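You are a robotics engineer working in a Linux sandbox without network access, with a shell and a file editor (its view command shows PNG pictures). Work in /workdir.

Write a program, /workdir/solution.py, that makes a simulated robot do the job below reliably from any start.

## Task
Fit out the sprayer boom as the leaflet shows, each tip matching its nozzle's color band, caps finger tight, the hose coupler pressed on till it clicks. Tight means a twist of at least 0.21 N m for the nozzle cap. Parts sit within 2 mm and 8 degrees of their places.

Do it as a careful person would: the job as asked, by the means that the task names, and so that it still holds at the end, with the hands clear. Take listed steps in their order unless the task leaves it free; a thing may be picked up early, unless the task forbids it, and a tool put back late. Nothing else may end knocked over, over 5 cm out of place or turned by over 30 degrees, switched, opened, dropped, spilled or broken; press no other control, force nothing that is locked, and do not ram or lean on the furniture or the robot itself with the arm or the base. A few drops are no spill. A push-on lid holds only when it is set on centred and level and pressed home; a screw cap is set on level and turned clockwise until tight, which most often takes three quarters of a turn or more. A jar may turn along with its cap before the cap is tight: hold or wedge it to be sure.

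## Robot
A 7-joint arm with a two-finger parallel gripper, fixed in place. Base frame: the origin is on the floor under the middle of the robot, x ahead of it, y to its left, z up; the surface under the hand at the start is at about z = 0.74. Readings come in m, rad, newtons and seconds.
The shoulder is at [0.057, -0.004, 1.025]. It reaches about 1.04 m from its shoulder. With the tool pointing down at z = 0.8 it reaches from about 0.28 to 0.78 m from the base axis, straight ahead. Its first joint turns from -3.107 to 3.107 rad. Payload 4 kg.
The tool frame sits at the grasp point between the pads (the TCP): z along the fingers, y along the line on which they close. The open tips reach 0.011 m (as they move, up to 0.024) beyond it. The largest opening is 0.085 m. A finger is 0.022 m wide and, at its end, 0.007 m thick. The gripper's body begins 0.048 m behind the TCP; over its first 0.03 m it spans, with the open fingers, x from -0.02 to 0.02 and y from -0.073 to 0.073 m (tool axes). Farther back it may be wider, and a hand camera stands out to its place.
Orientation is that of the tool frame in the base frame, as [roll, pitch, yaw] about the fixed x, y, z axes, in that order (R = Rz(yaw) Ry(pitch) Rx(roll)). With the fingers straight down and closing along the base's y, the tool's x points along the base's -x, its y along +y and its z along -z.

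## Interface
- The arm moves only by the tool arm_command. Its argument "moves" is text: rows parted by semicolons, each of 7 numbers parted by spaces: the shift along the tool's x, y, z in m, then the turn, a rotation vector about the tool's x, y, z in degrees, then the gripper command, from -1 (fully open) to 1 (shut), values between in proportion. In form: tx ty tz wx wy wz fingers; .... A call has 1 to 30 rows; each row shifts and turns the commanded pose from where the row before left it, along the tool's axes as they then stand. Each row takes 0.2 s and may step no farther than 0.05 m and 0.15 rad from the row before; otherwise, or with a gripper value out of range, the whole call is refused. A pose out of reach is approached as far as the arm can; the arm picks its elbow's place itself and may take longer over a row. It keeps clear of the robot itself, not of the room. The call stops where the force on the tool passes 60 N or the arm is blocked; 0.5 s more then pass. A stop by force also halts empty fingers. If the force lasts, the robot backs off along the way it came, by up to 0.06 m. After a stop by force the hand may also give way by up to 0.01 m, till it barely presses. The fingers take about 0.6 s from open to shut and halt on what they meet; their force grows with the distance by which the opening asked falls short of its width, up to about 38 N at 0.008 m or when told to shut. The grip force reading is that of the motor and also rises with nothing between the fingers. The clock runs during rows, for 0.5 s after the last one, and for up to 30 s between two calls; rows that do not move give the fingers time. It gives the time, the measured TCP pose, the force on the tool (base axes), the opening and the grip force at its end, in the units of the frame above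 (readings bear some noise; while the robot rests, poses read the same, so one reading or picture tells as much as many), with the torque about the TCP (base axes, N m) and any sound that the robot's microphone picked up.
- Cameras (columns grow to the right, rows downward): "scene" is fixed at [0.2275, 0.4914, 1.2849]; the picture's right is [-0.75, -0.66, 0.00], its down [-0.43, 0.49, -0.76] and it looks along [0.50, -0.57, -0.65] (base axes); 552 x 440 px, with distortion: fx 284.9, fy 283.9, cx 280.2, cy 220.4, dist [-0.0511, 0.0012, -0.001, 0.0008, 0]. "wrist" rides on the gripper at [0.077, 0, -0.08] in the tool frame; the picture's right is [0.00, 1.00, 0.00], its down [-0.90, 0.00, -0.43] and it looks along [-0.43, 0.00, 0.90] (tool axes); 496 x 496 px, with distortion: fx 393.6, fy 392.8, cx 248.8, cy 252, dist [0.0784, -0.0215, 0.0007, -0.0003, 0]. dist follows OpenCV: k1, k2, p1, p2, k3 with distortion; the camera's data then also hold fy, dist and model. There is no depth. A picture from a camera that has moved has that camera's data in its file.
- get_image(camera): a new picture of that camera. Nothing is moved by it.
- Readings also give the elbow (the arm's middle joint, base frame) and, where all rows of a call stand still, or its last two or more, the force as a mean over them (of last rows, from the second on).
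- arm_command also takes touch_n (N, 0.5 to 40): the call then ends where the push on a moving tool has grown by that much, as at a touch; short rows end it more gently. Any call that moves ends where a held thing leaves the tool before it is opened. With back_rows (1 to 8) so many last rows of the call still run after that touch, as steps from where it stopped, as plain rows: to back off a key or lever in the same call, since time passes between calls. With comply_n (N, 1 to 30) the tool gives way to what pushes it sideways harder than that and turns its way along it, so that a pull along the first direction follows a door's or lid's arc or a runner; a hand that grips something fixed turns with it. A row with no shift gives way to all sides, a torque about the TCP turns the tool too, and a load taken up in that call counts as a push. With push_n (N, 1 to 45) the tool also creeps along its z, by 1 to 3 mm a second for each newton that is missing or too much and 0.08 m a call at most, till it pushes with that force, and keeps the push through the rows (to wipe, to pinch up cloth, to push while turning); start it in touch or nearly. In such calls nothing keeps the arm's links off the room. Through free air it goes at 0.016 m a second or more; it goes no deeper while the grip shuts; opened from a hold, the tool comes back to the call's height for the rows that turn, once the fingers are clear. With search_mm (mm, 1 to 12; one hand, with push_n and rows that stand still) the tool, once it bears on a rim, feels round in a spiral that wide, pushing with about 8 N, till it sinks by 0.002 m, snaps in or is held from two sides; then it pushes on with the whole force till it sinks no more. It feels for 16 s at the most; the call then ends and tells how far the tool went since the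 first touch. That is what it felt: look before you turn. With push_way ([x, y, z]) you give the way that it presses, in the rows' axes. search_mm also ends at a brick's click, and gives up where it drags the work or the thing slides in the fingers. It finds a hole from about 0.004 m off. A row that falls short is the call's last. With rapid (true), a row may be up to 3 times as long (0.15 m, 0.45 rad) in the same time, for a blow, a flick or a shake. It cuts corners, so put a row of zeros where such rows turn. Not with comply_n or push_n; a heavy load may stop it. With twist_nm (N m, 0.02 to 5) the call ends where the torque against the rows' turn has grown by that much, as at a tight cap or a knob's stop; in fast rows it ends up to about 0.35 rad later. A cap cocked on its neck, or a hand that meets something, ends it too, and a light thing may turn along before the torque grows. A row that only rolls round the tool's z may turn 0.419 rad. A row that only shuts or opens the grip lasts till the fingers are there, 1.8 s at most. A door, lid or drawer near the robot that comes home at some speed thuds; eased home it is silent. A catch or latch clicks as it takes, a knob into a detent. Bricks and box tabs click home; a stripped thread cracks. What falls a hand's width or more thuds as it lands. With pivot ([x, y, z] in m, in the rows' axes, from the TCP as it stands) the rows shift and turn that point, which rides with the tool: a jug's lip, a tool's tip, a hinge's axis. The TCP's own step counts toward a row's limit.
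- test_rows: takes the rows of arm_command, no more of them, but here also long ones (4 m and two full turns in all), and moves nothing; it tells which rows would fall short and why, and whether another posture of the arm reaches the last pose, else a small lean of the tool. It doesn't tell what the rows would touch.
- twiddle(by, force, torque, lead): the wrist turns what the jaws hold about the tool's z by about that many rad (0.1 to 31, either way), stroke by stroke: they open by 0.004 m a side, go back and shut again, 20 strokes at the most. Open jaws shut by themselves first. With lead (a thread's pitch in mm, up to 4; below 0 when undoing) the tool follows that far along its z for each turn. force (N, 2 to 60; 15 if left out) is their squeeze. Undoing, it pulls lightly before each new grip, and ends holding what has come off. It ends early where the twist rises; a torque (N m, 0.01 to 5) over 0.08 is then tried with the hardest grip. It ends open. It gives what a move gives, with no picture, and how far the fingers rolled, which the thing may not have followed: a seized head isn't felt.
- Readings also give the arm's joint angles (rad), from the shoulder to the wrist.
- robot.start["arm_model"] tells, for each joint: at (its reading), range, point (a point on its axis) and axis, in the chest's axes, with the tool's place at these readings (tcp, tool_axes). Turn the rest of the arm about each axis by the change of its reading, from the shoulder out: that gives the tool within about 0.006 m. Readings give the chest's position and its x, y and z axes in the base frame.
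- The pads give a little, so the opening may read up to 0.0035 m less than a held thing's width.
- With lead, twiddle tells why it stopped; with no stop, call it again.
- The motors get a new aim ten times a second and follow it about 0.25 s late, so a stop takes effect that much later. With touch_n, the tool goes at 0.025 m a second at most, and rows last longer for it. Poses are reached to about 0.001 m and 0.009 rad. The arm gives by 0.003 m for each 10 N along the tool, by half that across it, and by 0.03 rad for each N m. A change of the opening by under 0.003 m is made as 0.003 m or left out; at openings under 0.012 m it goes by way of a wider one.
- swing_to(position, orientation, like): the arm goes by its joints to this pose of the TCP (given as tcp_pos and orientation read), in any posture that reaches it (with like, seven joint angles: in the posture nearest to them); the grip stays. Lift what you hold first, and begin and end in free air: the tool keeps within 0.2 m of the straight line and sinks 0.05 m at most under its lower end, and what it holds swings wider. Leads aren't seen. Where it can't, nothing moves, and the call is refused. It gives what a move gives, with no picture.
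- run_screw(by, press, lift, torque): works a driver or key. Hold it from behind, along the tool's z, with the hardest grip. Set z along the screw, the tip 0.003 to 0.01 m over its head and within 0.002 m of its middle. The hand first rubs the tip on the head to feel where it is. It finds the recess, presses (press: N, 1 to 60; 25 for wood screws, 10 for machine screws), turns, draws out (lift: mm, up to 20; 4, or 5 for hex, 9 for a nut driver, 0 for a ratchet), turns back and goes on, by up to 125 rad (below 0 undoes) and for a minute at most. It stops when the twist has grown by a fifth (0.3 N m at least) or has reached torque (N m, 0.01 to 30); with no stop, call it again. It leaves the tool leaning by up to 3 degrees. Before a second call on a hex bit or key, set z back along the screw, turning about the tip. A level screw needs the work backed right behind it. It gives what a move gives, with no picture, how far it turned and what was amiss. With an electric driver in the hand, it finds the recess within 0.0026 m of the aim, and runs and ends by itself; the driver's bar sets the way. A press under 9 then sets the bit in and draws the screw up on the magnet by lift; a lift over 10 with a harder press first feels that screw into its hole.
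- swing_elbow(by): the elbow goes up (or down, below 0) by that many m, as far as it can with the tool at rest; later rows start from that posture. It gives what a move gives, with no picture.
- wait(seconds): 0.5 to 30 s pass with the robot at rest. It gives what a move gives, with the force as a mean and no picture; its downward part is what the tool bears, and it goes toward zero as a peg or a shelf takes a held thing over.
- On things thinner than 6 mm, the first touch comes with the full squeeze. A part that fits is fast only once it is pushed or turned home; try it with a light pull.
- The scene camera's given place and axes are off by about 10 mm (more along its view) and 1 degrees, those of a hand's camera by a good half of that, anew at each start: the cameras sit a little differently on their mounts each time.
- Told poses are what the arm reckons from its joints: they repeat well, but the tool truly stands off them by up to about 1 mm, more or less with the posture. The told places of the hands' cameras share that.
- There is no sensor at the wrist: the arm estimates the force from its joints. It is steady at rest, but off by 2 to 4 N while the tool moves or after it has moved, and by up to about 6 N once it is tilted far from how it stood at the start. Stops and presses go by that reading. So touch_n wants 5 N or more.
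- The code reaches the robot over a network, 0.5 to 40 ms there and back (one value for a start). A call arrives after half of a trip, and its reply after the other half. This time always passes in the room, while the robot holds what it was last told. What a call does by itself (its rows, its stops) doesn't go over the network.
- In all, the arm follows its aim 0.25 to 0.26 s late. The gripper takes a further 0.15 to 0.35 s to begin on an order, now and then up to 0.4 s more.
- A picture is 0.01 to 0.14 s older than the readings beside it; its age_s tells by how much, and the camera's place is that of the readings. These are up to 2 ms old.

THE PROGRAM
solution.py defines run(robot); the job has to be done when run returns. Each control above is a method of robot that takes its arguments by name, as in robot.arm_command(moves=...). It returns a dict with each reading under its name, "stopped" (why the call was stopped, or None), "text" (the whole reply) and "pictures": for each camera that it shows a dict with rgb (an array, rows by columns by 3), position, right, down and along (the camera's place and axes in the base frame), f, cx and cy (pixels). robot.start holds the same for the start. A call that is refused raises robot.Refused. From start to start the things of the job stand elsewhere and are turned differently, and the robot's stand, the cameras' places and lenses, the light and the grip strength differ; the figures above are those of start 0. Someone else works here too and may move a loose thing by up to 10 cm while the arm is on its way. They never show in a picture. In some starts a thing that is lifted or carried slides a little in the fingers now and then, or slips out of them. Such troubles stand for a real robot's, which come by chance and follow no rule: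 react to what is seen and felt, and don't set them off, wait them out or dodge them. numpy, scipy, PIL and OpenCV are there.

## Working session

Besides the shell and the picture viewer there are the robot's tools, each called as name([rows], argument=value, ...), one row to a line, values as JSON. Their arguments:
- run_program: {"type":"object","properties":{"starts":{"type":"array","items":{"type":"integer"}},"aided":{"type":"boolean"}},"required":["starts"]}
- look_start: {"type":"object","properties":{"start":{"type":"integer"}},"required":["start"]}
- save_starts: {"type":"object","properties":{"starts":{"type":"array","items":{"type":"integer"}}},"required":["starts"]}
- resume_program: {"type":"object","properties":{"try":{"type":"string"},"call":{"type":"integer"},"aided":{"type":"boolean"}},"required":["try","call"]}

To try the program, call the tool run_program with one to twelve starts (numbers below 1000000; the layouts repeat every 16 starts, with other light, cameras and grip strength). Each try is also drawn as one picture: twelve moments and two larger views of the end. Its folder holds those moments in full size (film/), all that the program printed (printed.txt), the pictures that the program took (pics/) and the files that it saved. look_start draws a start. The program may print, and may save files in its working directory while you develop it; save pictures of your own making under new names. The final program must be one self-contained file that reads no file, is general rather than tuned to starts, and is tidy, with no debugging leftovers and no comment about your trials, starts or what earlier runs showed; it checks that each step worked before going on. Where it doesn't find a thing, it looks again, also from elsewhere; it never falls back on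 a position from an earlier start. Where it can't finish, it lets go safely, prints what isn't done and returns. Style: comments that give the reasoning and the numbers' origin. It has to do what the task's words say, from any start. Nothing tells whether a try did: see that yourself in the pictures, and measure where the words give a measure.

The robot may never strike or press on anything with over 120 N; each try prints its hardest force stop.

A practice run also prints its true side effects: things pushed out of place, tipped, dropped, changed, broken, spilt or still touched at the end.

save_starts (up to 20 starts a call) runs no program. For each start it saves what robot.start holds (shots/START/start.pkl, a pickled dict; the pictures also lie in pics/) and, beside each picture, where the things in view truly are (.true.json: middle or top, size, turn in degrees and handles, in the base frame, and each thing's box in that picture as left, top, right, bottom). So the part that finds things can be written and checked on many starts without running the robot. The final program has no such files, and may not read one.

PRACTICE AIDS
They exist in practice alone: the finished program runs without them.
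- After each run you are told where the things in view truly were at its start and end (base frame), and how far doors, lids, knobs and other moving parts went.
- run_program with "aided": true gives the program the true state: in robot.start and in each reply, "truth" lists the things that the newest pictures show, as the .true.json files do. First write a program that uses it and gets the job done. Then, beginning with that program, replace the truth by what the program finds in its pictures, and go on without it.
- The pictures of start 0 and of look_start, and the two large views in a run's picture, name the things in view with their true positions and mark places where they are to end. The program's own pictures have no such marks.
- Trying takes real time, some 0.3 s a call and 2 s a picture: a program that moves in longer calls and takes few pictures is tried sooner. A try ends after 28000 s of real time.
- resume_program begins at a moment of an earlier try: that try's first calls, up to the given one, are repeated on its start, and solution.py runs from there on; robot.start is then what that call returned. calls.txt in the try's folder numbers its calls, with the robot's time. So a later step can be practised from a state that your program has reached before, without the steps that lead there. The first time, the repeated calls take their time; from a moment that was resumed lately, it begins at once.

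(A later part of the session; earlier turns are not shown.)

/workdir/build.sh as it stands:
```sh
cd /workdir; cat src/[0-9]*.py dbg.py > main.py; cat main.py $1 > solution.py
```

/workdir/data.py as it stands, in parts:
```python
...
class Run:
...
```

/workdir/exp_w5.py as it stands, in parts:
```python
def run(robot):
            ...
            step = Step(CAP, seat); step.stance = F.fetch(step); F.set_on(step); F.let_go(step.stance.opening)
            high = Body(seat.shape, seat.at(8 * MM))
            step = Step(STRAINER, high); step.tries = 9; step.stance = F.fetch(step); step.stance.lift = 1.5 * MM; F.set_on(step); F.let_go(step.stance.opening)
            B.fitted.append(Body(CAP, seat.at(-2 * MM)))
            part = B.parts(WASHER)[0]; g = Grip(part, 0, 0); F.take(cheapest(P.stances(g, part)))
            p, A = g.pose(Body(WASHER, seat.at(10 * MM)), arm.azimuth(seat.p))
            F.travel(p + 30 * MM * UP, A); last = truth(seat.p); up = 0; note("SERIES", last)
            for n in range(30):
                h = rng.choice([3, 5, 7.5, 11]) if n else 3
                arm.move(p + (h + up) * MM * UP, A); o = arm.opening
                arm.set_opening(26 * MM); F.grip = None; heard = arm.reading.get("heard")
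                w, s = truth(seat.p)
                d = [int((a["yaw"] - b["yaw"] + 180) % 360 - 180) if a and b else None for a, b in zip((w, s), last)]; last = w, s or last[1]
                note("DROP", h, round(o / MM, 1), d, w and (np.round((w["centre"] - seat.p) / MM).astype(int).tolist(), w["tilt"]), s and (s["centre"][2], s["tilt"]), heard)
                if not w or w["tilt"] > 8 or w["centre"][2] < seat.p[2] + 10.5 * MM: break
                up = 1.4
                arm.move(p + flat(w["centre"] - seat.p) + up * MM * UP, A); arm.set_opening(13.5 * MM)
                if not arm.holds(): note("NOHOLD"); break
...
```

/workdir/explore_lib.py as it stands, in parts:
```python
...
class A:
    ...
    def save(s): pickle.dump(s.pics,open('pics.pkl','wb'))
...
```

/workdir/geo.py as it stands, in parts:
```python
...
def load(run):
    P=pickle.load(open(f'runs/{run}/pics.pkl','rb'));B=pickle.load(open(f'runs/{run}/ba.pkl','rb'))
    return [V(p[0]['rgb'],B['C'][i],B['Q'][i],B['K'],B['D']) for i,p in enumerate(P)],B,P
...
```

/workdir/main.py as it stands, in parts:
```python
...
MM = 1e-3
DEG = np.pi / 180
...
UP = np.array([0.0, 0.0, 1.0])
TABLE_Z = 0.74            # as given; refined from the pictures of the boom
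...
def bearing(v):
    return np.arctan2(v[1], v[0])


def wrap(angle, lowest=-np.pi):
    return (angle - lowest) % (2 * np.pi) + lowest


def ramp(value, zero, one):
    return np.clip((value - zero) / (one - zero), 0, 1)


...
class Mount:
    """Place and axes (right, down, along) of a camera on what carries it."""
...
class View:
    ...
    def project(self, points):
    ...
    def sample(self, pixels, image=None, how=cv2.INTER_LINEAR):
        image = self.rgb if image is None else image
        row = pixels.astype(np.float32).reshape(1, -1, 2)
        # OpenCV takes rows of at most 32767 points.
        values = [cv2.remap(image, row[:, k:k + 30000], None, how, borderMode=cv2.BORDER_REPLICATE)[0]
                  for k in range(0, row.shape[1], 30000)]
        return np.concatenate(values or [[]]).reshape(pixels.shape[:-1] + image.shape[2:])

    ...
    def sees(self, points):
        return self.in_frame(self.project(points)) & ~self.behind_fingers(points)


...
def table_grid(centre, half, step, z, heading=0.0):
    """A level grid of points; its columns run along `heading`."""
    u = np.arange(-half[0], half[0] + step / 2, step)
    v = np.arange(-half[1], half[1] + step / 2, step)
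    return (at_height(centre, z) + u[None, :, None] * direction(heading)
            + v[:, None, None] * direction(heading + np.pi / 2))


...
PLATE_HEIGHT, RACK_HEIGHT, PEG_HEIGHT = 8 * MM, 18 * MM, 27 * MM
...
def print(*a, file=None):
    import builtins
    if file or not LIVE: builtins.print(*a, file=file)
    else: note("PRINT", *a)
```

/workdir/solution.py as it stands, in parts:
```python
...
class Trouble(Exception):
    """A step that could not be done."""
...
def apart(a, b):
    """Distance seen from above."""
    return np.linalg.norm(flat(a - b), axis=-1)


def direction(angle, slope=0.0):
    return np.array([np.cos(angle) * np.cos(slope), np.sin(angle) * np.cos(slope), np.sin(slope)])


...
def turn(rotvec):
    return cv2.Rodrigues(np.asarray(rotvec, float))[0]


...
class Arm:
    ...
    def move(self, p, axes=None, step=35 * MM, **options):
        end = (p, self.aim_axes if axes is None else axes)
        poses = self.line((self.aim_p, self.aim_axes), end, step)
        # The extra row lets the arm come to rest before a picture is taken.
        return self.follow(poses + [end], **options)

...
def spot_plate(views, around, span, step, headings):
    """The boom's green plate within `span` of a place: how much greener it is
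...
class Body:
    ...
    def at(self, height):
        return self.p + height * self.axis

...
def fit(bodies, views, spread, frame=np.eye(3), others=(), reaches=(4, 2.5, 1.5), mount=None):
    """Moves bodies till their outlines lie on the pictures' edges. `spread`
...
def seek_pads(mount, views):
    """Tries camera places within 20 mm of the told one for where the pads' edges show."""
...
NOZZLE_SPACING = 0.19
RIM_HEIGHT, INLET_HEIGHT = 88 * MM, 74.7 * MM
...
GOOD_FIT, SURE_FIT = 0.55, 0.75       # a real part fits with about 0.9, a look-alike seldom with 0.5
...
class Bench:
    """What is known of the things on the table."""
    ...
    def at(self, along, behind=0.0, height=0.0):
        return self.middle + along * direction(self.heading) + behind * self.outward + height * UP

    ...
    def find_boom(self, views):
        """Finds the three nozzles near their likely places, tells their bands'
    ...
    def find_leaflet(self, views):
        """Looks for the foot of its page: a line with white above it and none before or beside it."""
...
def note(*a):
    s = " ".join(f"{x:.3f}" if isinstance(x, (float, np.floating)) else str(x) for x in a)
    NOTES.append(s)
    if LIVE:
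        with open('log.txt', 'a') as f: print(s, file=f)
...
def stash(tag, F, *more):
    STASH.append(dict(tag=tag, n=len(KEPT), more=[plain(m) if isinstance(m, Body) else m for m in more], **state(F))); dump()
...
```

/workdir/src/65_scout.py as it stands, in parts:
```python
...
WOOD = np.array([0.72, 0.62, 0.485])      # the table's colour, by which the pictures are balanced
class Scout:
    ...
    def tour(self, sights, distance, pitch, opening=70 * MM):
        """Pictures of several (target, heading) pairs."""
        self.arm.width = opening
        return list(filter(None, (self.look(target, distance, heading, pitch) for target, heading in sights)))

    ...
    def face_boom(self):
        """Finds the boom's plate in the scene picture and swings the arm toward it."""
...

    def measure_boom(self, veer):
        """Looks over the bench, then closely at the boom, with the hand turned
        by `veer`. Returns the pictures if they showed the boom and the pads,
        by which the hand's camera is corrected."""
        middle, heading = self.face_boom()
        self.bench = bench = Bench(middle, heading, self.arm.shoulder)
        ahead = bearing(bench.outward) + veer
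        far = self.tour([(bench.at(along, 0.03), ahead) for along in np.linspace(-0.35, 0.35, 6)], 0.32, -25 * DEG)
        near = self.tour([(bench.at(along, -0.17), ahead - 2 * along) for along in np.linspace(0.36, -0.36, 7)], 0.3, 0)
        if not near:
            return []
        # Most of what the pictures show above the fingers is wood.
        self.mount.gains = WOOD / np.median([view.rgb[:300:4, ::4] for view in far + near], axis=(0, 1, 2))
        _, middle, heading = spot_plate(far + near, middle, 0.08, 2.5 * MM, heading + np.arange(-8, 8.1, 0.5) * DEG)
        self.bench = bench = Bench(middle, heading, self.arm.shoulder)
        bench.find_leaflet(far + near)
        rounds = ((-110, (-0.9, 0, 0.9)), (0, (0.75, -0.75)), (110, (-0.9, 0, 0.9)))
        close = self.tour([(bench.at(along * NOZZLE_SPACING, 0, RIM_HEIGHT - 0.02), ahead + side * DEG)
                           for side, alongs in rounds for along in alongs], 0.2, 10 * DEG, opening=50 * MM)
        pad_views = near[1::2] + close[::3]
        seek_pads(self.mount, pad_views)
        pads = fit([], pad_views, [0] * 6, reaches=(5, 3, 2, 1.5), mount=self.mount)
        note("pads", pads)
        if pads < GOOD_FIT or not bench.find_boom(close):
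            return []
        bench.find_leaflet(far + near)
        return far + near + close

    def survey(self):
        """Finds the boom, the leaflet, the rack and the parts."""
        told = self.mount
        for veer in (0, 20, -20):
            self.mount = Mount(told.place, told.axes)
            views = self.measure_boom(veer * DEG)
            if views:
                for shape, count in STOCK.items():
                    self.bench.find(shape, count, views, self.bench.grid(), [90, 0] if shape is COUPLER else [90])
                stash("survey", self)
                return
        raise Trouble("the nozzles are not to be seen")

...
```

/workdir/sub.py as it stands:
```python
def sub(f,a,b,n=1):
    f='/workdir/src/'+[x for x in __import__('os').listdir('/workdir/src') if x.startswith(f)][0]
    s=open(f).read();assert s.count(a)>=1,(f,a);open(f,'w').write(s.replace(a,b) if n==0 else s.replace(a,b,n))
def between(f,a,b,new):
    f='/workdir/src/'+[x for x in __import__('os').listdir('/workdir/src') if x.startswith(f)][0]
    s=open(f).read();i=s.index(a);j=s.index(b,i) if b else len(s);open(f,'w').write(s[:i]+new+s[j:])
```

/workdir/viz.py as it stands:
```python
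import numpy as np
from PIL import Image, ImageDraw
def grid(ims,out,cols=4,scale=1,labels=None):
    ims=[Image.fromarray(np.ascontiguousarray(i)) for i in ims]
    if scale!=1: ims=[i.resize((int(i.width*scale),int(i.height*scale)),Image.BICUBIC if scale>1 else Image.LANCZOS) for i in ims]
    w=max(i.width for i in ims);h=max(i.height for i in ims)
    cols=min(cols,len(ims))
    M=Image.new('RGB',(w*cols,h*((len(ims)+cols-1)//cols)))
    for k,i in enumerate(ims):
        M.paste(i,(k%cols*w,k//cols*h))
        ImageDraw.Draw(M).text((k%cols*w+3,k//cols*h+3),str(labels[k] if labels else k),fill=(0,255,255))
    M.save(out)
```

run_program(starts=[530,531,532,533,534,535,536,537,538,539,540,529], aided=true)

```text
start 530: the program ran to its end; ended at 439 s after 234 calls; force stops 0; side effects: sb seal0 on the floor; picture: runs/052_start530/film.png
truly, at the start (base frame, m): nozzle strainer middle [0.478, 0.26, 0.756], turned -36.0 degrees; sealing washer middle [0.611, 0.322, 0.769], turned -107.0 degrees; red spray tip middle [0.52, -0.082, 0.748], turned -172.0 degrees; nozzle strainer middle [0.557, 0.162, 0.756], turned -33.0 degrees; sealing washer middle [0.599, 0.284, 0.769], turned -107.0 degrees; yellow spray tip middle [0.61, -0.038, 0.748], turned -82.0 degrees; nozzle strainer middle [0.493, 0.329, 0.756], turned -11.0 degrees; sealing washer middle [0.587, 0.246, 0.769], turned -107.0 degrees; blue spray tip middle [0.553, -0.133, 0.748], turned -134.0 degrees; nozzle cap middle [0.488, -0.181, 0.748], turned -136.0 degrees; nozzle cap middle [0.484, 0.114, 0.748], turned 13.0 degrees; nozzle cap middle [0.693, -0.207, 0.748], turned 24.0 degrees; hose coupler middle [0.641, 0.108, 0.755], turned 66.0 degrees; bump knob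 middle [0.51, -0.47, 0.751], turned -90.0 degrees; wound spool middle [0.6, -0.55, 0.765], turned -90.0 degrees
truly, at the end (base frame, m): nozzle strainer middle [0.689, 0.29, 0.806], turned -31.0 degrees; nozzle cap middle [0.488, -0.181, 0.748], turned -136.0 degrees; nozzle cap middle [0.484, 0.114, 0.748], turned 13.0 degrees; nozzle cap middle [0.693, -0.207, 0.748], turned 24.0 degrees; hose coupler middle [0.641, 0.108, 0.755], turned 66.0 degrees

start 531: the program ran to its end; ended at 441 s after 218 calls; force stops 0; side effects: none; picture: runs/052_start531/film.png
truly, at the start (base frame, m): nozzle strainer middle [0.719, 0.443, 0.756], turned 19.0 degrees; sealing washer middle [0.646, 0.338, 0.769], turned -96.0 degrees; red spray tip middle [0.634, 0.133, 0.748], turned -163.0 degrees; nozzle strainer middle [0.626, 0.199, 0.756], turned 107.0 degrees; sealing washer middle [0.642, 0.299, 0.769], turned -96.0 degrees; yellow spray tip middle [0.517, 0.254, 0.748], turned 151.0 degrees; nozzle strainer middle [0.543, 0.419, 0.756], turned 114.0 degrees; sealing washer middle [0.638, 0.259, 0.769], turned -96.0 degrees; blue spray tip middle [0.537, 0.012, 0.748], turned -98.0 degrees; nozzle cap middle [0.581, 0.066, 0.748], turned 178.0 degrees; nozzle cap middle [0.554, -0.097, 0.748], turned -163.0 degrees; nozzle cap middle [0.579, 0.13, 0.748], turned -128.0 degrees; hose coupler middle [0.65, -0.163, 0.755], turned 173.0 degrees; nozzle rack middle [0.648, 0.358, 0.756], turned -96.0 degrees
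truly, at the end (base frame, m): blue spray tip middle [0.537, 0.012, 0.748], turned -98.0 degrees; nozzle cap middle [0.581, 0.066, 0.748], turned 178.0 degrees; nozzle cap middle [0.554, -0.097, 0.748], turned -163.0 degrees; nozzle cap middle [0.579, 0.13, 0.748], turned -128.0 degrees; hose coupler middle [0.65, -0.163, 0.755], turned 173.0 degrees

start 532: the program ran to its end; ended at 416 s after 213 calls; force stops 0; side effects: none; picture: runs/052_start532/film.png
truly, at the start (base frame, m): nozzle strainer middle [0.554, 0.267, 0.756], turned -104.0 degrees; sealing washer middle [0.642, 0.169, 0.769], turned -82.0 degrees; red spray tip middle [0.558, -0.131, 0.748], turned 177.0 degrees; nozzle strainer middle [0.536, 0.229, 0.756], turned 52.0 degrees; sealing washer middle [0.648, 0.129, 0.769], turned -82.0 degrees; yellow spray tip middle [0.552, 0.0, 0.748], turned -42.0 degrees; nozzle strainer middle [0.71, 0.013, 0.764], turned 9.0 degrees; sealing washer middle [0.654, 0.09, 0.769], turned -82.0 degrees; nozzle cap middle [0.567, -0.255, 0.748], turned 9.0 degrees; nozzle cap middle [0.601, -0.055, 0.748], turned 6.0 degrees; nozzle cap middle [0.661, -0.047, 0.748], turned 116.0 degrees; hose coupler middle [0.581, -0.195, 0.755], turned 155.0 degrees; nozzle rack middle [0.639, 0.188, 0.756], turned -82.0 degrees
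truly, at the end (base frame, m): nozzle cap middle [0.567, -0.255, 0.748], turned 9.0 degrees; nozzle cap middle [0.601, -0.055, 0.748], turned 6.0 degrees; nozzle cap middle [0.661, -0.047, 0.748], turned 116.0 degrees; hose coupler middle [0.581, -0.195, 0.755], turned 155.0 degrees

start 533: the program ran to its end; ended at 433 s after 230 calls; force stops 0; side effects: none; picture: runs/052_start533/film.png
truly, at the start (base frame, m): nozzle strainer middle [0.627, 0.032, 0.756], turned -167.0 degrees; red spray tip middle [0.524, -0.247, 0.748], turned -144.0 degrees; nozzle strainer middle [0.482, 0.289, 0.756], turned 90.0 degrees; sealing washer middle [0.565, 0.174, 0.769], turned -92.0 degrees; yellow spray tip middle [0.625, 0.096, 0.748], turned 45.0 degrees; nozzle strainer middle [0.444, 0.196, 0.756], turned 19.0 degrees; sealing washer middle [0.563, 0.134, 0.769], turned -92.0 degrees; blue spray tip middle [0.455, 0.123, 0.748], turned -82.0 degrees; nozzle cap middle [0.47, -0.093, 0.748], turned -145.0 degrees; nozzle cap middle [0.636, 0.182, 0.748], turned 141.0 degrees; nozzle cap middle [0.602, -0.201, 0.748], turned 79.0 degrees; hose coupler middle [0.552, 0.007, 0.755], turned -136.0 degrees
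truly, at the end (base frame, m): red spray tip middle [0.524, -0.247, 0.748], turned -144.0 degrees; yellow spray tip middle [0.625, 0.096, 0.748], turned 45.0 degrees; blue spray tip middle [0.455, 0.123, 0.748], turned -82.0 degrees; nozzle cap middle [0.47, -0.093, 0.748], turned -145.0 degrees; nozzle cap middle [0.636, 0.182, 0.748], turned 141.0 degrees; nozzle cap middle [0.602, -0.201, 0.748], turned 79.0 degrees; hose coupler middle [0.552, 0.007, 0.755], turned -136.0 degrees

start 534: the program ran to its end; ended at 441 s after 227 calls; force stops 0; side effects: none; picture: runs/052_start534/film.png
truly, at the start (base frame, m): nozzle strainer middle [0.555, 0.542, 0.756], turned -102.0 degrees; sealing washer middle [0.522, 0.341, 0.769], turned -82.0 degrees; red spray tip middle [0.501, 0.111, 0.748], turned -137.0 degrees; nozzle strainer middle [0.404, 0.277, 0.756], turned 123.0 degrees; sealing washer middle [0.527, 0.301, 0.769], turned -82.0 degrees; yellow spray tip middle [0.398, 0.073, 0.748], turned 98.0 degrees; nozzle strainer middle [0.448, 0.257, 0.756], turned 102.0 degrees; sealing washer middle [0.533, 0.261, 0.769], turned -82.0 degrees; blue spray tip middle [0.447, 0.079, 0.748], turned 65.0 degrees; nozzle cap middle [0.594, -0.116, 0.748], turned -117.0 degrees; nozzle cap middle [0.416, -0.007, 0.748], turned 25.0 degrees; nozzle cap middle [0.463, 0.175, 0.748], turned -114.0 degrees; hose coupler middle [0.491, -0.086, 0.755], turned 43.0 degrees; nozzle rack middle [0.52, 0.36, 0.756], turned -82.0 degrees
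truly, at the end (base frame, m): red spray tip middle [0.501, 0.111, 0.748], turned -137.0 degrees; yellow spray tip middle [0.398, 0.073, 0.748], turned 98.0 degrees; sealing washer middle [0.64, 0.391, 0.824], turned -94.0 degrees; blue spray tip middle [0.447, 0.079, 0.748], turned 65.0 degrees; nozzle cap middle [0.594, -0.116, 0.748], turned -117.0 degrees; nozzle cap middle [0.416, -0.007, 0.748], turned 25.0 degrees; nozzle cap middle [0.463, 0.175, 0.748], turned -114.0 degrees; hose coupler middle [0.491, -0.086, 0.755], turned 43.0 degrees

start 535: the program ran to its end; ended at 646 s after 326 calls; force stops 0; side effects: none; picture: runs/052_start535/film.png
truly, at the start (base frame, m): nozzle strainer middle [0.6, 0.328, 0.756], turned -162.0 degrees; sealing washer middle [0.511, 0.223, 0.769], turned -72.0 degrees; red spray tip middle [0.544, -0.158, 0.748], turned -126.0 degrees; nozzle strainer middle [0.716, 0.445, 0.756], turned -130.0 degrees; sealing washer middle [0.524, 0.185, 0.769], turned -72.0 degrees; yellow spray tip middle [0.51, -0.03, 0.748], turned 10.0 degrees; nozzle strainer middle [0.599, 0.431, 0.756], turned 176.0 degrees; sealing washer middle [0.536, 0.147, 0.769], turned -72.0 degrees; blue spray tip middle [0.506, 0.011, 0.748], turned -99.0 degrees; nozzle cap middle [0.607, 0.093, 0.748], turned 122.0 degrees; nozzle cap middle [0.551, 0.016, 0.748], turned -10.0 degrees; nozzle cap middle [0.594, -0.073, 0.748], turned 75.0 degrees; hose coupler middle [0.49, -0.085, 0.755], turned 98.0 degrees; nozzle rack middle [0.505, 0.242, 0.756], turned -72.0 degrees
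truly, at the end (base frame, m): red spray tip middle [0.544, -0.158, 0.748], turned -126.0 degrees; yellow spray tip middle [0.51, -0.03, 0.748], turned 10.0 degrees; blue spray tip middle [0.506, 0.011, 0.748], turned -99.0 degrees; nozzle cap middle [0.607, 0.093, 0.748], turned 122.0 degrees; nozzle cap middle [0.551, 0.016, 0.748], turned -10.0 degrees; nozzle cap middle [0.594, -0.073, 0.748], turned 75.0 degrees; hose coupler middle [0.49, -0.085, 0.755], turned 98.0 degrees

start 536: the program ran to its end; ended at 464 s after 233 calls; force stops 0; side effects: none; picture: runs/052_start536/film.png
truly, at the start (base frame, m): nozzle strainer middle [0.598, 0.331, 0.756], turned 125.0 degrees; sealing washer middle [0.52, 0.4, 0.769], turned -90.0 degrees; red spray tip middle [0.435, -0.009, 0.748], turned -44.0 degrees; nozzle strainer middle [0.434, 0.406, 0.756], turned -22.0 degrees; sealing washer middle [0.52, 0.36, 0.769], turned -90.0 degrees; yellow spray tip middle [0.461, 0.207, 0.748], turned 108.0 degrees; nozzle strainer middle [0.61, 0.252, 0.764], turned -30.0 degrees; sealing washer middle [0.52, 0.32, 0.769], turned -90.0 degrees; blue spray tip middle [0.578, 0.451, 0.748], turned 173.0 degrees; nozzle cap middle [0.547, -0.002, 0.748], turned -1.0 degrees; nozzle cap middle [0.457, 0.278, 0.748], turned -133.0 degrees; nozzle cap middle [0.502, -0.08, 0.748], turned -128.0 degrees; hose coupler middle [0.544, 0.104, 0.755], turned -131.0 degrees; nozzle rack middle [0.52, 0.42, 0.756], turned -90.0 degrees
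truly, at the end (base frame, m): red spray tip middle [0.435, -0.009, 0.748], turned -44.0 degrees; yellow spray tip middle [0.461, 0.207, 0.748], turned 108.0 degrees; nozzle cap middle [0.547, -0.002, 0.748], turned -1.0 degrees; nozzle cap middle [0.457, 0.278, 0.748], turned -133.0 degrees; nozzle cap middle [0.502, -0.08, 0.748], turned -128.0 degrees; hose coupler middle [0.544, 0.104, 0.755], turned -131.0 degrees

start 537: the program ran to its end; ended at 442 s after 233 calls; force stops 0; side effects: none; picture: runs/052_start537/film.png
truly, at the start (base frame, m): nozzle strainer middle [0.523, 0.491, 0.756], turned 142.0 degrees; red spray tip middle [0.362, 0.079, 0.748], turned -131.0 degrees; nozzle strainer middle [0.488, 0.138, 0.756], turned -76.0 degrees; yellow spray tip middle [0.525, 0.353, 0.748], turned 170.0 degrees; nozzle strainer middle [0.388, 0.452, 0.756], turned 52.0 degrees; blue spray tip middle [0.659, 0.233, 0.748], turned -44.0 degrees; nozzle cap middle [0.448, 0.089, 0.748], turned -67.0 degrees; nozzle cap middle [0.458, 0.002, 0.748], turned -31.0 degrees; nozzle cap middle [0.379, 0.003, 0.748], turned 90.0 degrees; hose coupler middle [0.356, 0.317, 0.755], turned -95.0 degrees; leaflet middle [0.827, 0.112, 0.873], turned -97.0 degrees
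truly, at the end (base frame, m): red spray tip middle [0.362, 0.079, 0.748], turned -131.0 degrees; yellow spray tip middle [0.525, 0.353, 0.748], turned 170.0 degrees; blue spray tip middle [0.659, 0.233, 0.748], turned -44.0 degrees; nozzle cap middle [0.448, 0.089, 0.748], turned -67.0 degrees; nozzle cap middle [0.458, 0.002, 0.748], turned -31.0 degrees; nozzle cap middle [0.379, 0.003, 0.748], turned 90.0 degrees; hose coupler middle [0.356, 0.317, 0.755], turned -95.0 degrees

start 538: the program ran to its end; ended at 564 s after 286 calls; force stops 0; side effects: none; picture: runs/052_start538/film.png
truly, at the start (base frame, m): red spray tip middle [0.356, -0.052, 0.748], turned 98.0 degrees; nozzle strainer middle [0.352, 0.254, 0.756], turned -26.0 degrees; yellow spray tip middle [0.487, 0.076, 0.748], turned 158.0 degrees; nozzle strainer middle [0.373, 0.194, 0.756], turned 74.0 degrees; nozzle cap middle [0.36, 0.06, 0.748], turned -177.0 degrees; nozzle cap middle [0.613, -0.147, 0.748], turned -142.0 degrees; nozzle cap middle [0.436, -0.164, 0.748], turned 144.0 degrees; hose coupler middle [0.488, -0.025, 0.755], turned 36.0 degrees; bump knob middle [0.41, -0.42, 0.751], turned -90.0 degrees
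truly, at the end (base frame, m): red spray tip middle [0.356, -0.052, 0.748], turned 98.0 degrees; nozzle cap middle [0.36, 0.06, 0.748], turned -177.0 degrees; nozzle cap middle [0.613, -0.147, 0.748], turned -142.0 degrees; nozzle cap middle [0.436, -0.164, 0.748], turned 144.0 degrees; hose coupler middle [0.488, -0.025, 0.755], turned 36.0 degrees

start 539: the program ran to its end; ended at 435 s after 216 calls; force stops 0; side effects: none; picture: runs/052_start539/film.png
truly, at the start (base frame, m): nozzle strainer middle [0.659, 0.45, 0.756], turned -179.0 degrees; sealing washer middle [0.631, 0.367, 0.769], turned -87.0 degrees; red spray tip middle [0.689, 0.294, 0.748], turned 14.0 degrees; nozzle strainer middle [0.5, 0.398, 0.756], turned -43.0 degrees; sealing washer middle [0.633, 0.327, 0.769], turned -87.0 degrees; yellow spray tip middle [0.554, -0.004, 0.748], turned 151.0 degrees; nozzle strainer middle [0.654, 0.139, 0.756], turned -46.0 degrees; sealing washer middle [0.635, 0.287, 0.769], turned -87.0 degrees; blue spray tip middle [0.535, 0.062, 0.748], turned 131.0 degrees; nozzle cap middle [0.671, -0.053, 0.748], turned -167.0 degrees; nozzle cap middle [0.527, 0.307, 0.748], turned 45.0 degrees; nozzle cap middle [0.511, 0.127, 0.748], turned 122.0 degrees; hose coupler middle [0.637, 0.196, 0.755], turned -95.0 degrees; nozzle rack middle [0.63, 0.387, 0.756], turned -87.0 degrees
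truly, at the end (base frame, m): nozzle cap middle [0.527, 0.307, 0.748], turned 45.0 degrees; hose coupler middle [0.637, 0.196, 0.755], turned -95.0 degrees

start 540: the program ran to its end; ended at 482 s after 242 calls; force stops 0; side effects: none; picture: runs/052_start540/film.png
truly, at the start (base frame, m): nozzle strainer middle [0.387, -0.39, 0.756], turned 154.0 degrees; sealing washer middle [0.323, -0.473, 0.769], turned 179.0 degrees; red spray tip middle [0.232, -0.413, 0.748], turned -160.0 degrees; nozzle strainer middle [0.267, -0.571, 0.764], turned 163.0 degrees; sealing washer middle [0.283, -0.472, 0.769], turned 179.0 degrees; yellow spray tip middle [-0.045, -0.459, 0.748], turned 39.0 degrees; nozzle strainer middle [0.271, -0.534, 0.756], turned -75.0 degrees; sealing washer middle [0.243, -0.472, 0.769], turned 179.0 degrees; blue spray tip middle [0.314, -0.342, 0.748], turned -26.0 degrees; nozzle cap middle [0.319, -0.538, 0.748], turned 175.0 degrees; nozzle cap middle [0.157, -0.498, 0.748], turned 80.0 degrees; nozzle cap middle [0.218, -0.362, 0.748], turned 141.0 degrees; hose coupler middle [0.08, -0.433, 0.755], turned 18.0 degrees; leaflet middle [0.098, -0.78, 0.873], turned 170.0 degrees; nozzle rack middle [0.343, -0.474, 0.756], turned 179.0 degrees
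truly, at the end (base frame, m): nozzle strainer middle [0.391, -0.59, 0.806], turned 142.0 degrees; sealing washer middle [0.39, -0.59, 0.824], turned 164.0 degrees; red spray tip middle [0.232, -0.413, 0.748], turned -160.0 degrees; sealing washer middle [0.196, -0.592, 0.829], turned 169.0 degrees; yellow spray tip middle [-0.045, -0.459, 0.748], turned 39.0 degrees; nozzle strainer middle [0.201, -0.59, 0.806], turned -118.0 degrees; sealing washer middle [0.01, -0.59, 0.824], turned 160.0 degrees; blue spray tip middle [0.314, -0.342, 0.748], turned -26.0 degrees; nozzle cap middle [0.319, -0.538, 0.748], turned 175.0 degrees; nozzle cap middle [0.157, -0.498, 0.748], turned 80.0 degrees; nozzle cap middle [0.218, -0.362, 0.748], turned 141.0 degrees; hose coupler middle [0.08, -0.433, 0.755], turned 18.0 degrees

start 529: the program crashed; ended at 234 s after 135 calls; force stops 0; side effects: none; picture: runs/052_start529/film.png
truly, at the start (base frame, m): nozzle strainer middle [0.333, -0.627, 0.756], turned 90.0 degrees; sealing washer middle [0.402, -0.554, 0.769], turned 178.0 degrees; red spray tip middle [0.267, -0.527, 0.748], turned 99.0 degrees; nozzle strainer middle [0.224, -0.672, 0.764], turned -135.0 degrees; sealing washer middle [0.362, -0.552, 0.769], turned 178.0 degrees; yellow spray tip middle [0.206, -0.547, 0.748], turned 26.0 degrees; nozzle strainer middle [0.495, -0.494, 0.756], turned 14.0 degrees; sealing washer middle [0.322, -0.55, 0.769], turned 178.0 degrees; nozzle cap middle [0.4, -0.48, 0.748], turned 161.0 degrees; nozzle cap middle [0.01, -0.566, 0.748], turned -151.0 degrees; nozzle cap middle [0.148, -0.5, 0.748], turned -55.0 degrees; hose coupler middle [0.239, -0.611, 0.755], turned 27.0 degrees;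 nozzle rack middle [0.422, -0.554, 0.756], turned 178.0 degrees
truly, at the end (base frame, m): nozzle strainer middle [0.333, -0.627, 0.756], turned 90.0 degrees; sealing washer middle [0.402, -0.554, 0.769], turned 178.0 degrees; red spray tip middle [0.267, -0.527, 0.748], turned 99.0 degrees; nozzle strainer middle [0.224, -0.672, 0.764], turned -135.0 degrees; nozzle cap middle [0.4, -0.48, 0.748], turned 161.0 degrees; nozzle cap middle [0.01, -0.566, 0.748], turned -151.0 degrees; nozzle cap middle [0.148, -0.5, 0.748], turned -55.0 degrees; hose coupler middle [0.239, -0.611, 0.755], turned 27.0 degrees; nozzle rack middle [0.422, -0.554, 0.756], turned 178.0 degrees; leaflet middle [0.333, -0.897, 0.873], turned 177.0 degrees
Traceback (most recent call last):
  File "solution.py", line 1848, in run
    F = Fitter(robot); F.survey(); arm, B = F.arm, F.bench; F.planner = P = Planner(arm, B, F.mount)
                       ~~~~~~~~^^
  File "solution.py", line 1401, in survey
    raise Trouble("the nozzles are not to be seen")
<run_path>.Trouble: the nozzles are not to be seen
```

```bash
cd /workdir && OMP_NUM_THREADS=1 python t30.py 052; grep -HE "^NOZ" runs/052*/log.txt | grep -v ", 0) 0.806" | cut -c15-; grep -hE "pinpoint|drift|settle|held" runs/052_start530/log.txt | head -32
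```

```text
pose xy | picture xy | rest xy | h | kick
[[  0.06  -0.02  -0.12   0.03   0.15   0.05   1.54   0.  ]
 [  0.01  -0.06  -0.61   0.27   0.23   0.26   1.09   0.  ]
 [  0.05   0.05  -0.16   0.02   0.13  -0.08   1.83   1.  ]
 [  0.01  -0.09   1.83   0.13   0.08   0.06   1.74   1.  ]
 [  0.04   0.01  -0.14  -0.24   0.31  -0.1    1.12  -1.  ]
 [  0.05   0.09  -0.47   0.09  -0.38   0.17   1.83  -2.  ]
 [  0.     0.13  -0.51  -0.02  -0.19  -0.15   2.     2.  ]
 [ -0.05   0.    -0.26   0.01  -0.15  -0.07   1.56  -2.  ]
 [ -0.04   0.01  -0.31   0.19  -0.32   0.43   1.13   2.  ]
 [ -0.03   0.01  -0.29  -0.13  -0.62   0.06   1.51   2.  ]
 [  0.1    0.09  -0.67  -0.    -0.18   0.21   1.19  -2.  ]
 [ -0.11  -0.01  -0.43   0.2   -0.45  -0.02   2.79   3.  ]
 [  0.03   0.16   0.1    0.    -0.28  -0.14   1.38   3.  ]
 [ -0.07  -0.04  -0.25   0.04   0.11  -0.36   1.91   3.  ]
 [  0.02   0.22  -0.53   0.19   0.02  -0.05   1.28   3.  ]
 [ -0.13  -0.03  -0.3   -0.1   -0.21   0.29   2.62  -3.  ]
 [  0.08  -0.09  -0.79   0.05  -0.19   0.3    1.18  -3.  ]
 [  0.04  -0.09  -0.09  -0.25  -0.08  -0.41   1.77   3.  ]
 [ -0.06  -0.05  -0.15   0.08  -0.08  -0.59   1.77  -3.  ]
 [ -0.05  -0.1    0.25  -0.25   0.43  -0.33   1.79   3.  ]
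 [  0.01   0.04  -0.19  -0.    -0.22   0.25   3.28   3.  ]
 [ -0.02  -0.01   0.12   0.41  -0.54   0.11   2.16   4.  ]
 [  0.04  -0.02  -0.13   0.26  -0.3    0.71   1.5    4.  ]
 [  0.01   0.08  -0.28   0.36  -0.09   0.06   1.55  -4.  ]
 [ -0.04  -0.06  -0.41  -0.07   0.13   0.51   2.24   4.  ]
 [  0.12   0.02  -0.23  -0.12  -0.19   0.28   2.04   4.  ]
 [  0.03  -0.    -0.37  -0.04  -0.27   0.28   1.44   6.  ]
 [  0.02  -0.03  -0.44  -0.06   1.28   0.19   1.26  26.  ]
 [  0.17   0.12  -0.33   0.17  -0.04   0.32   1.45  34.  ]
 [  0.16   0.01  -0.97   0.03  -0.35  -0.56   1.73 -69.  ]
 [  0.12  -0.1    0.34  -0.29   0.     0.     2.23 999.  ]
 [ -0.03   0.15  -0.38   0.17   0.     0.     2.94 999.  ]
 [  0.12  -0.11   0.18  -0.08   0.     0.     1.87 999.  ]]
530/log.txt:NOZ tight z0.832 o17.1 [None, 12] None 0.806 1 32
530/log.txt:NOZ tight z0.831 o17.1 [-69, 1] ([0, 1, -3], 180) 0.806 2 44
531/log.txt:NOZ tight z0.833 o17.3 [None, 11] None 0.806 2 32
532/log.txt:NOZ tight z0.832 o17.3 [None, 19] None 0.806 2 44
540/log.txt:NOZ tight z0.832 o17.3 [26, -30] ([-4, -2, 2], 46) 0.806 2 44
   settle 1 [-0.1379  0.2945  0.1388]
  held 0.812 [0.1765 0.002  0.    ]
   settle 2 [-0.1834 -0.169   0.2343]
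  drift [ 0.1  0.2 -0.9]
  pinpoint 25 3 red nozzle [-0.0092 -0.1023 -0.2122]
  pinpoint 29 3 washer [ 0.2678  0.2161 -0.5089]
   settle 2 [-0.1415 -0.1433  0.2306]
  held 0.975 [-0.2772 -0.0457 -0.    ]
   settle 18 [-0.0649 -0.1381 -0.3638]
  drift [0. 0. 0.]
   settle 1 [-0.0258  0.3585 -0.1835]
  held 0.904 [-0.1059  0.0801 -0.    ]
   settle 10 [-0.3234 -0.2394 -0.2342]
  drift [0.  0.1 0.1]
  pinpoint 37 3 yellow nozzle [-0.0422 -0.1054 -0.4195]
  pinpoint 41 3 washer [ 0.6021 -0.0419 -0.6231]
   settle 1 [ 0.1186  0.2761 -0.089 ]
  held 0.895 [-1.4404 -0.1416 -0.    ]
   settle 11 [-0.1646 -0.0118 -0.3336]
  drift [ 0.3 -0.2  0.1]
   settle 2 [-0.1397 -0.0847 -0.4835]
  held 0.889 [-0.2136  0.1925  0.    ]
   settle 4 [-0.0665 -0.0312 -0.0326]
  drift [-0.1  0.   0. ]
  pinpoint 49 3 blue nozzle [ 0.1317 -0.0042 -0.5375]
  pinpoint 53 3 washer [ 0.1351  0.1261 -0.5398]
   settle 2 [-0.2687 -0.0674 -0.3887]
  held 0.921 [-0.8438  0.0256  0.    ]
   settle 7 [-0.0422  0.095  -0.4322]
  drift [ 0.1 -0.1  0.2]
```

```bash
cd /workdir && cut -c1-170 runs/052_start529/log.txt; python - <<'E'
from data import *
r=Run('052_start529');print(len(r.kept))
ims=[cv2.resize(np.array(Image.open(r.files[i]).convert('RGB')),(330,330)) for i in (7,9,11,13,16,19,14,18)]
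Image.fromarray(np.vstack([np.hstack(ims[:4]),np.hstack(ims[4:])])).save('v/c.png')
E
grep -h "^pads" runs/0[345]*/log.txt | awk '{print $2}' | sort -n | awk '{a[NR]=$1} END{for(i=1;i<=12;i++)printf "%s ",a[i]; print "... median",a[int(NR/2)],NR}'
```

```text
leaflet 0.741
pads 0.944
boom [0.     0.     0.0615 0.     0.0095 0.0045 0.     0.     0.0016]
  STOP None  [ 0.4687 -0.6459  1.0253] [-0.6  1.1 -0.8] [-0.923, 1.145, 0.208, 0.037, -0.003, 1.667, 1.251]
leaflet 0.862
pads 0.891
boom [0.     0.     0.0045 0.     0.     0.0167 0.     0.     0.0045]
  STOP None  [ 0.4705 -0.6402  1.055 ] [ 0.9  1.4 -1.4] [-0.913, 1.105, 0.229, 0.038, -0.016, 1.677, 1.593]
leaflet 0.873
pads 0.983
boom [0.     0.     0.0607 0.     0.     0.0178 0.     0.     0.0024]
63
0.840 0.856 0.877 0.880 0.885 0.891 0.892 0.901 0.901 0.906 0.906 0.908 ... median 0.950 113
```

View /workdir/v/c.png

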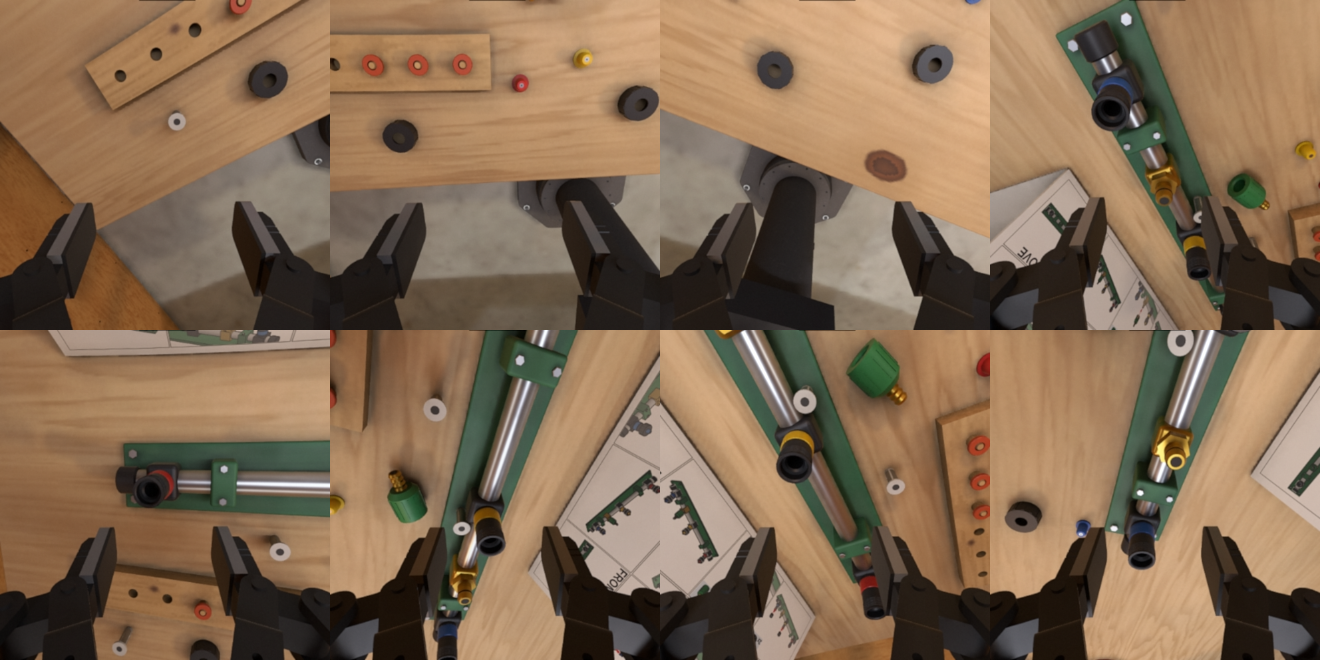

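```bash
cd /workdir && python - <<'E'
from data import *
r=Run('052_start529')
for i in (0,14,21,35,42,56): print(i,r.kept[i]['bench']['middle']*1e3,r.kept[i]['bench']['outward'],r.kept[i]['mount'][0]*1e3,r.kept[i]['mount'][2]*255)
m=Mount(*r.kept[14]['mount'][:2]);m.gains=r.kept[14]['mount'][2]
V=[r.view(i,m) for i in range(13)]
grid=table_grid(np.array([.25,-.69,0]),[.36,.1],2.5*MM,TABLE_Z+PLATE_HEIGHT)
total,count=0,0.01;col=0
for view in V:
    rr,g,b=np.moveaxis(np.log(cv2.GaussianBlur(view.rgb,(0,0),0.7)+12),-1,0);seen=view.sees(grid)
    total=total+seen*view.sample(view.project(grid),ramp(np.minimum(g-rr+0.05,g-b),0,0.12));count=count+seen;col=col+seen[...,None]*view.sample(view.project(grid))
im=np.vstack([np.dstack([total/count*255]*3),col/count[...,None]]).astype(np.uint8)
Image.fromarray(cv2.resize(im,None,fx=3,fy=3)).save('v/c.png')
# how far off is the plate estimate in general?
E=[]
for d in sorted(os.listdir('runs')):
    if d<'026' or not os.path.exists(f'runs/{d}/kept.pkl'): continue
    k,s=pickle.load(open(f'runs/{d}/kept.pkl','rb'))
    if len(k)>22 and k[22].get('bench') and k[22]['bench']['inlet']:
        o=k[22]['bench']['outward'];e=(k[16]['bench']['middle']-k[22]['bench']['middle'])*1e3
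        E.append([e@np.cross(UP,o),e@o,wrap(bearing(k[16]['bench']['outward'])-bearing(o))*190,*((k[22]['mount'][0]-k[0]['mount'][0])*1e3)])
E=np.array(E);print(len(E),E.mean(0),E.std(0),abs(E).max(0))
E
```

```text
0 [ 289.9 -604.9  740. ] [-0.05 -1.    0.  ] [ 76.4    1.12 -77.6 ] [1. 1. 1.]
14 [ 289.9 -684.9  740. ] [-0. -1.  0.] [ 76.4    1.12 -77.6 ] [1.07 1.18 1.24]
21 [ 294.9 -604.9  740. ] [-0.05 -1.    0.  ] [ 76.4    1.12 -77.6 ] [1. 1. 1.]
35 [ 294.9 -684.9  740. ] [-0. -1.  0.] [ 76.4    1.12 -77.6 ] [1.09 1.22 1.29]
42 [ 289.9 -604.9  740. ] [-0.05 -1.    0.  ] [ 76.4    1.12 -77.6 ] [1. 1. 1.]
56 [ 289.9 -684.9  740. ] [-0. -1.  0.] [ 76.4    1.12 -77.6 ] [1.07 1.17 1.24]
132 [ 0.46  1.14  0.06 -0.24  0.17 -1.07] [3.83 4.13 0.51 4.07 3.26 6.43] [10.11 11.75  1.7  11.09  8.59 18.77]
```

View /workdir/v/c.png

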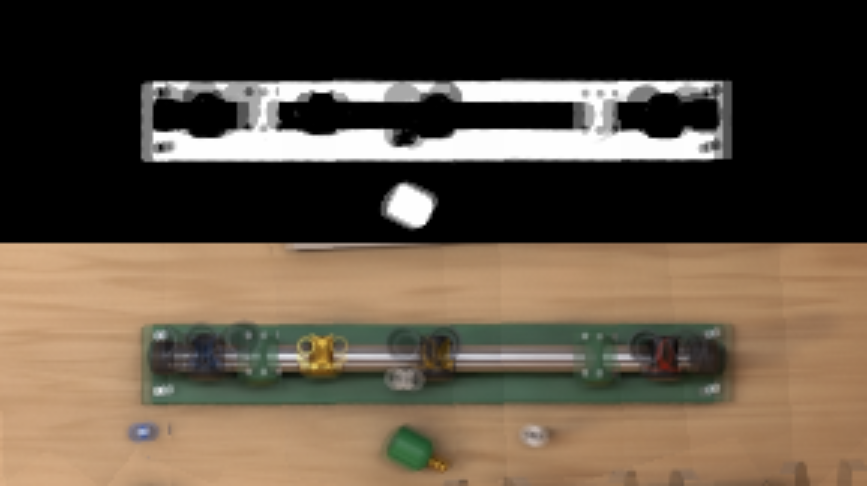

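```bash
cd /workdir && python - <<'E'
from data import *
E=[]
for d in sorted(os.listdir('runs')):
    if d<'026' or not os.path.exists(f'runs/{d}/kept.pkl'): continue
    k,s=pickle.load(open(f'runs/{d}/kept.pkl','rb'))
    if len(k)>22 and k[22].get('bench') and k[22]['bench']['inlet']:
        o=k[22]['bench']['outward'];e=(k[0]['bench']['middle']-k[22]['bench']['middle'])*1e3
        E.append([e@np.cross(UP,o),e@o,wrap(bearing(k[0]['bench']['outward'])-bearing(o))/DEG,o[0]])
E=np.array(E)
for G in (E[E[:,3]>.5],E[E[:,3]<.5]): print(len(G),G.mean(0),G.std(0),abs(G).max(0))
E
grep -h "pinpoint" runs/052*/log.txt | tr -d '[]' | awk '{k=$4=="washer"?"w":"n"; n[k]++; for(j=0;j<3;j++){v=$(NF-2+j); s[k,j]+=v; q[k,j]+=v*v}} END{for(k in n){printf "%s %d",k,n[k]; for(j=0;j<3;j++) printf "  %.2f+-%.2f",s[k,j]/n[k],sqrt(q[k,j]/n[k]-(s[k,j]/n[k])^2); print ""}}'; grep -h -A3 "pinpoint.*washer" runs/052*/log.txt | grep -E "held|opening" | tr -d '[]' | awk '/opening/{o=$2" "$3" z"$6} /held/{printf "%s hx %.2f; ",o,$3}' | sed 's/00 / /g'
```

```text
91 [-0.85  1.07 -0.08  1.  ] [18.1  16.57  0.88  0.  ] [70.3  49.37  3.02  1.  ]
41 [ 1.85 -4.13 -0.29 -0.  ] [15.46 23.54  1.28  0.  ] [45.09 69.64  3.02  0.  ]
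w 33  0.37+-0.30  -0.04+-0.19  -0.50+-0.24
n 34  -0.02+-0.15  0.00+-0.16  -0.32+-0.43
17.1 14.4 z-0.2464 hx -0.28; 17.1 18.2 z0.0886 hx -1.44; 17.1 14.7 z0.3888 hx -0.84; 17.3 18.1 z0.2176 hx -0.41; 17.6 18.1 z0.2767 hx -0.73; 16.9 17.8 z-0.1942 hx -0.38; 17.5 14.9 z-0.3676 hx -0.47; 17.3 16.8 z-0.2249 hx -0.06; 16.8 17.3 z-0.2675 hx -0.58; 17.2 21.1 z-0.3275 hx -0.22; 17.2 20.3 z-0.4009 hx -0.59; 17.5 18.0 z0.1766 hx -0.39; 17.2 18.1 z0.1912 hx -0.28; 16.8 17.6 z0.2907 hx -0.65; 17.6 18.0 z-0.2312 hx -0.39; 17.1 17.8 z-0.0055 hx -0.38; 17.1 18.5 z-0.5059 hx -0.40; 17.7 17.6 z0.3092 hx -0.62; 17.3 18.3 z-0.1262 hx -0.62; 17.3 17.5 z0.1749 hx -0.54; 17.2 16.9 z0.2283 hx -1.04; 17.2 16.0 z0.0279 hx -0.92; 17.2 16.4 z-0.3724 hx -0.68; 17.2 11.9 z-0.211 hx -1.05; 17.2 10.4 z-0.313 hx -0.83; 17.2 10.0 z0.1877 hx -0.93; 15.6 6.4 z0.489 hx -0.32; 17.2 16.2 z0.5453 hx -0.47; 17.2 17.4 z0.1556 hx -0.37; 17.2 16.4 z-0.0585 hx -0.39; 17.3 19.6 z-0.1633 hx -0.50; 17.3 20.4 z0.3702 hx -0.56; 17.3 20.1 z0.0673 hx -0.64; 
```

```bash
cd /workdir && cp -r src src_pin && cp src_old2/* src/ && python - <<'E'
from sub import *
s=open('src/65_scout.py').read()
a=s.index('    def measure_boom');b=s.index('    def survey')
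s=s[:a]+'''    def place_bench(self, views, span):
        """Corrects the plate's place by up to `span`, and finds the leaflet behind it."""
        headings = self.bench.heading + np.arange(-8, 8.1, 0.5) * DEG
        _, middle, heading = spot_plate(views, self.bench.middle, span, 2.5 * MM, headings)
        self.bench = Bench(middle, heading, self.arm.shoulder)
        self.bench.find_leaflet(views)

    def overview(self, veer):
        """Pictures along the boom and along the table before it."""
        for _ in range(2):
            bench, ahead = self.bench, bearing(self.bench.outward) + veer
            far = self.tour([(bench.at(along, 0.03), ahead) for along in np.linspace(-0.35, 0.35, 6)], 0.32, -25 * DEG)
            near = self.tour([(bench.at(along, -0.17), ahead - 2 * along) for along in np.linspace(0.36, -0.36, 7)],
                             0.3, 0)
            if not near:
                raise Trouble("the bench is out of reach")
            # Most of what the pictures show above the fingers is wood.
            self.mount.gains = WOOD / np.median([view.rgb[:300:4, ::4] for view in far + near], axis=(0, 1, 2))
            # The scene camera sees a far plate at a flat angle, which makes 0.1 m of its 1 or 2 degrees.
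            self.place_bench(far + near, 0.2)
            if apart(self.bench.middle, bench.middle) < 0.06:
                break
        return far, near

    def measure_boom(self, veer):
        """Looks over the bench, then closely at the boom, with the hand turned
        by `veer`. Returns the pictures if they showed the boom and the pads,
        by which the hand's camera is corrected."""
        self.bench = Bench(*self.face_boom(), self.arm.shoulder)
        far, near = self.overview(veer)
        ahead = bearing(self.bench.outward) + veer
        rounds = ((-110, (-0.9, 0, 0.9)), (0, (0.75, -0.75)), (110, (-0.9, 0, 0.9)))
        close = self.tour([(self.bench.at(along * NOZZLE_SPACING, 0, RIM_HEIGHT - 0.02), ahead + side * DEG)
                           for side, alongs in rounds for along in alongs], 0.2, 10 * DEG, opening=50 * MM)
        pad_views = near[::2] + close[::3]
        seek_pads(self.mount, pad_views)
        pads = fit([], pad_views, [0] * 6, reaches=(5, 3, 2, 1.5), mount=self.mount)
        note("pads", pads)
        self.place_bench(far + near, 0.03)
        stash("plate", self)
        if pads < GOOD_FIT or not self.bench.find_boom(close):
            return []
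        self.bench.find_leaflet(far + near)
        return far + near + close

'''+s[b:]
open('src/65_scout.py','w').write(s)
s=open('exp_w5.py').read()
s=s.replace('''h = rng.choice([3, 5, 7.5, 11]) if n else 3
                arm.move(p + (h + up) * MM * UP, A); o = arm.opening''','''h = rng.choice([1, 2, 3, 6, 12]) if n else 0
                T = turn(h * DEG * direction(rng.uniform(0, 7))) @ A
                arm.move(p + 8 * MM * UP, A); arm.move(p + ((7.5 if n else 3) + up) * MM * UP + (A - T) @ g.point, T); o = arm.opening''')
open('exp_w5.py','w').write(s)
E
sh build.sh exp_w5.py; python -m py_compile solution.py; grep -c "1, 2, 3, 6, 12" solution.py
```

```text
1
```

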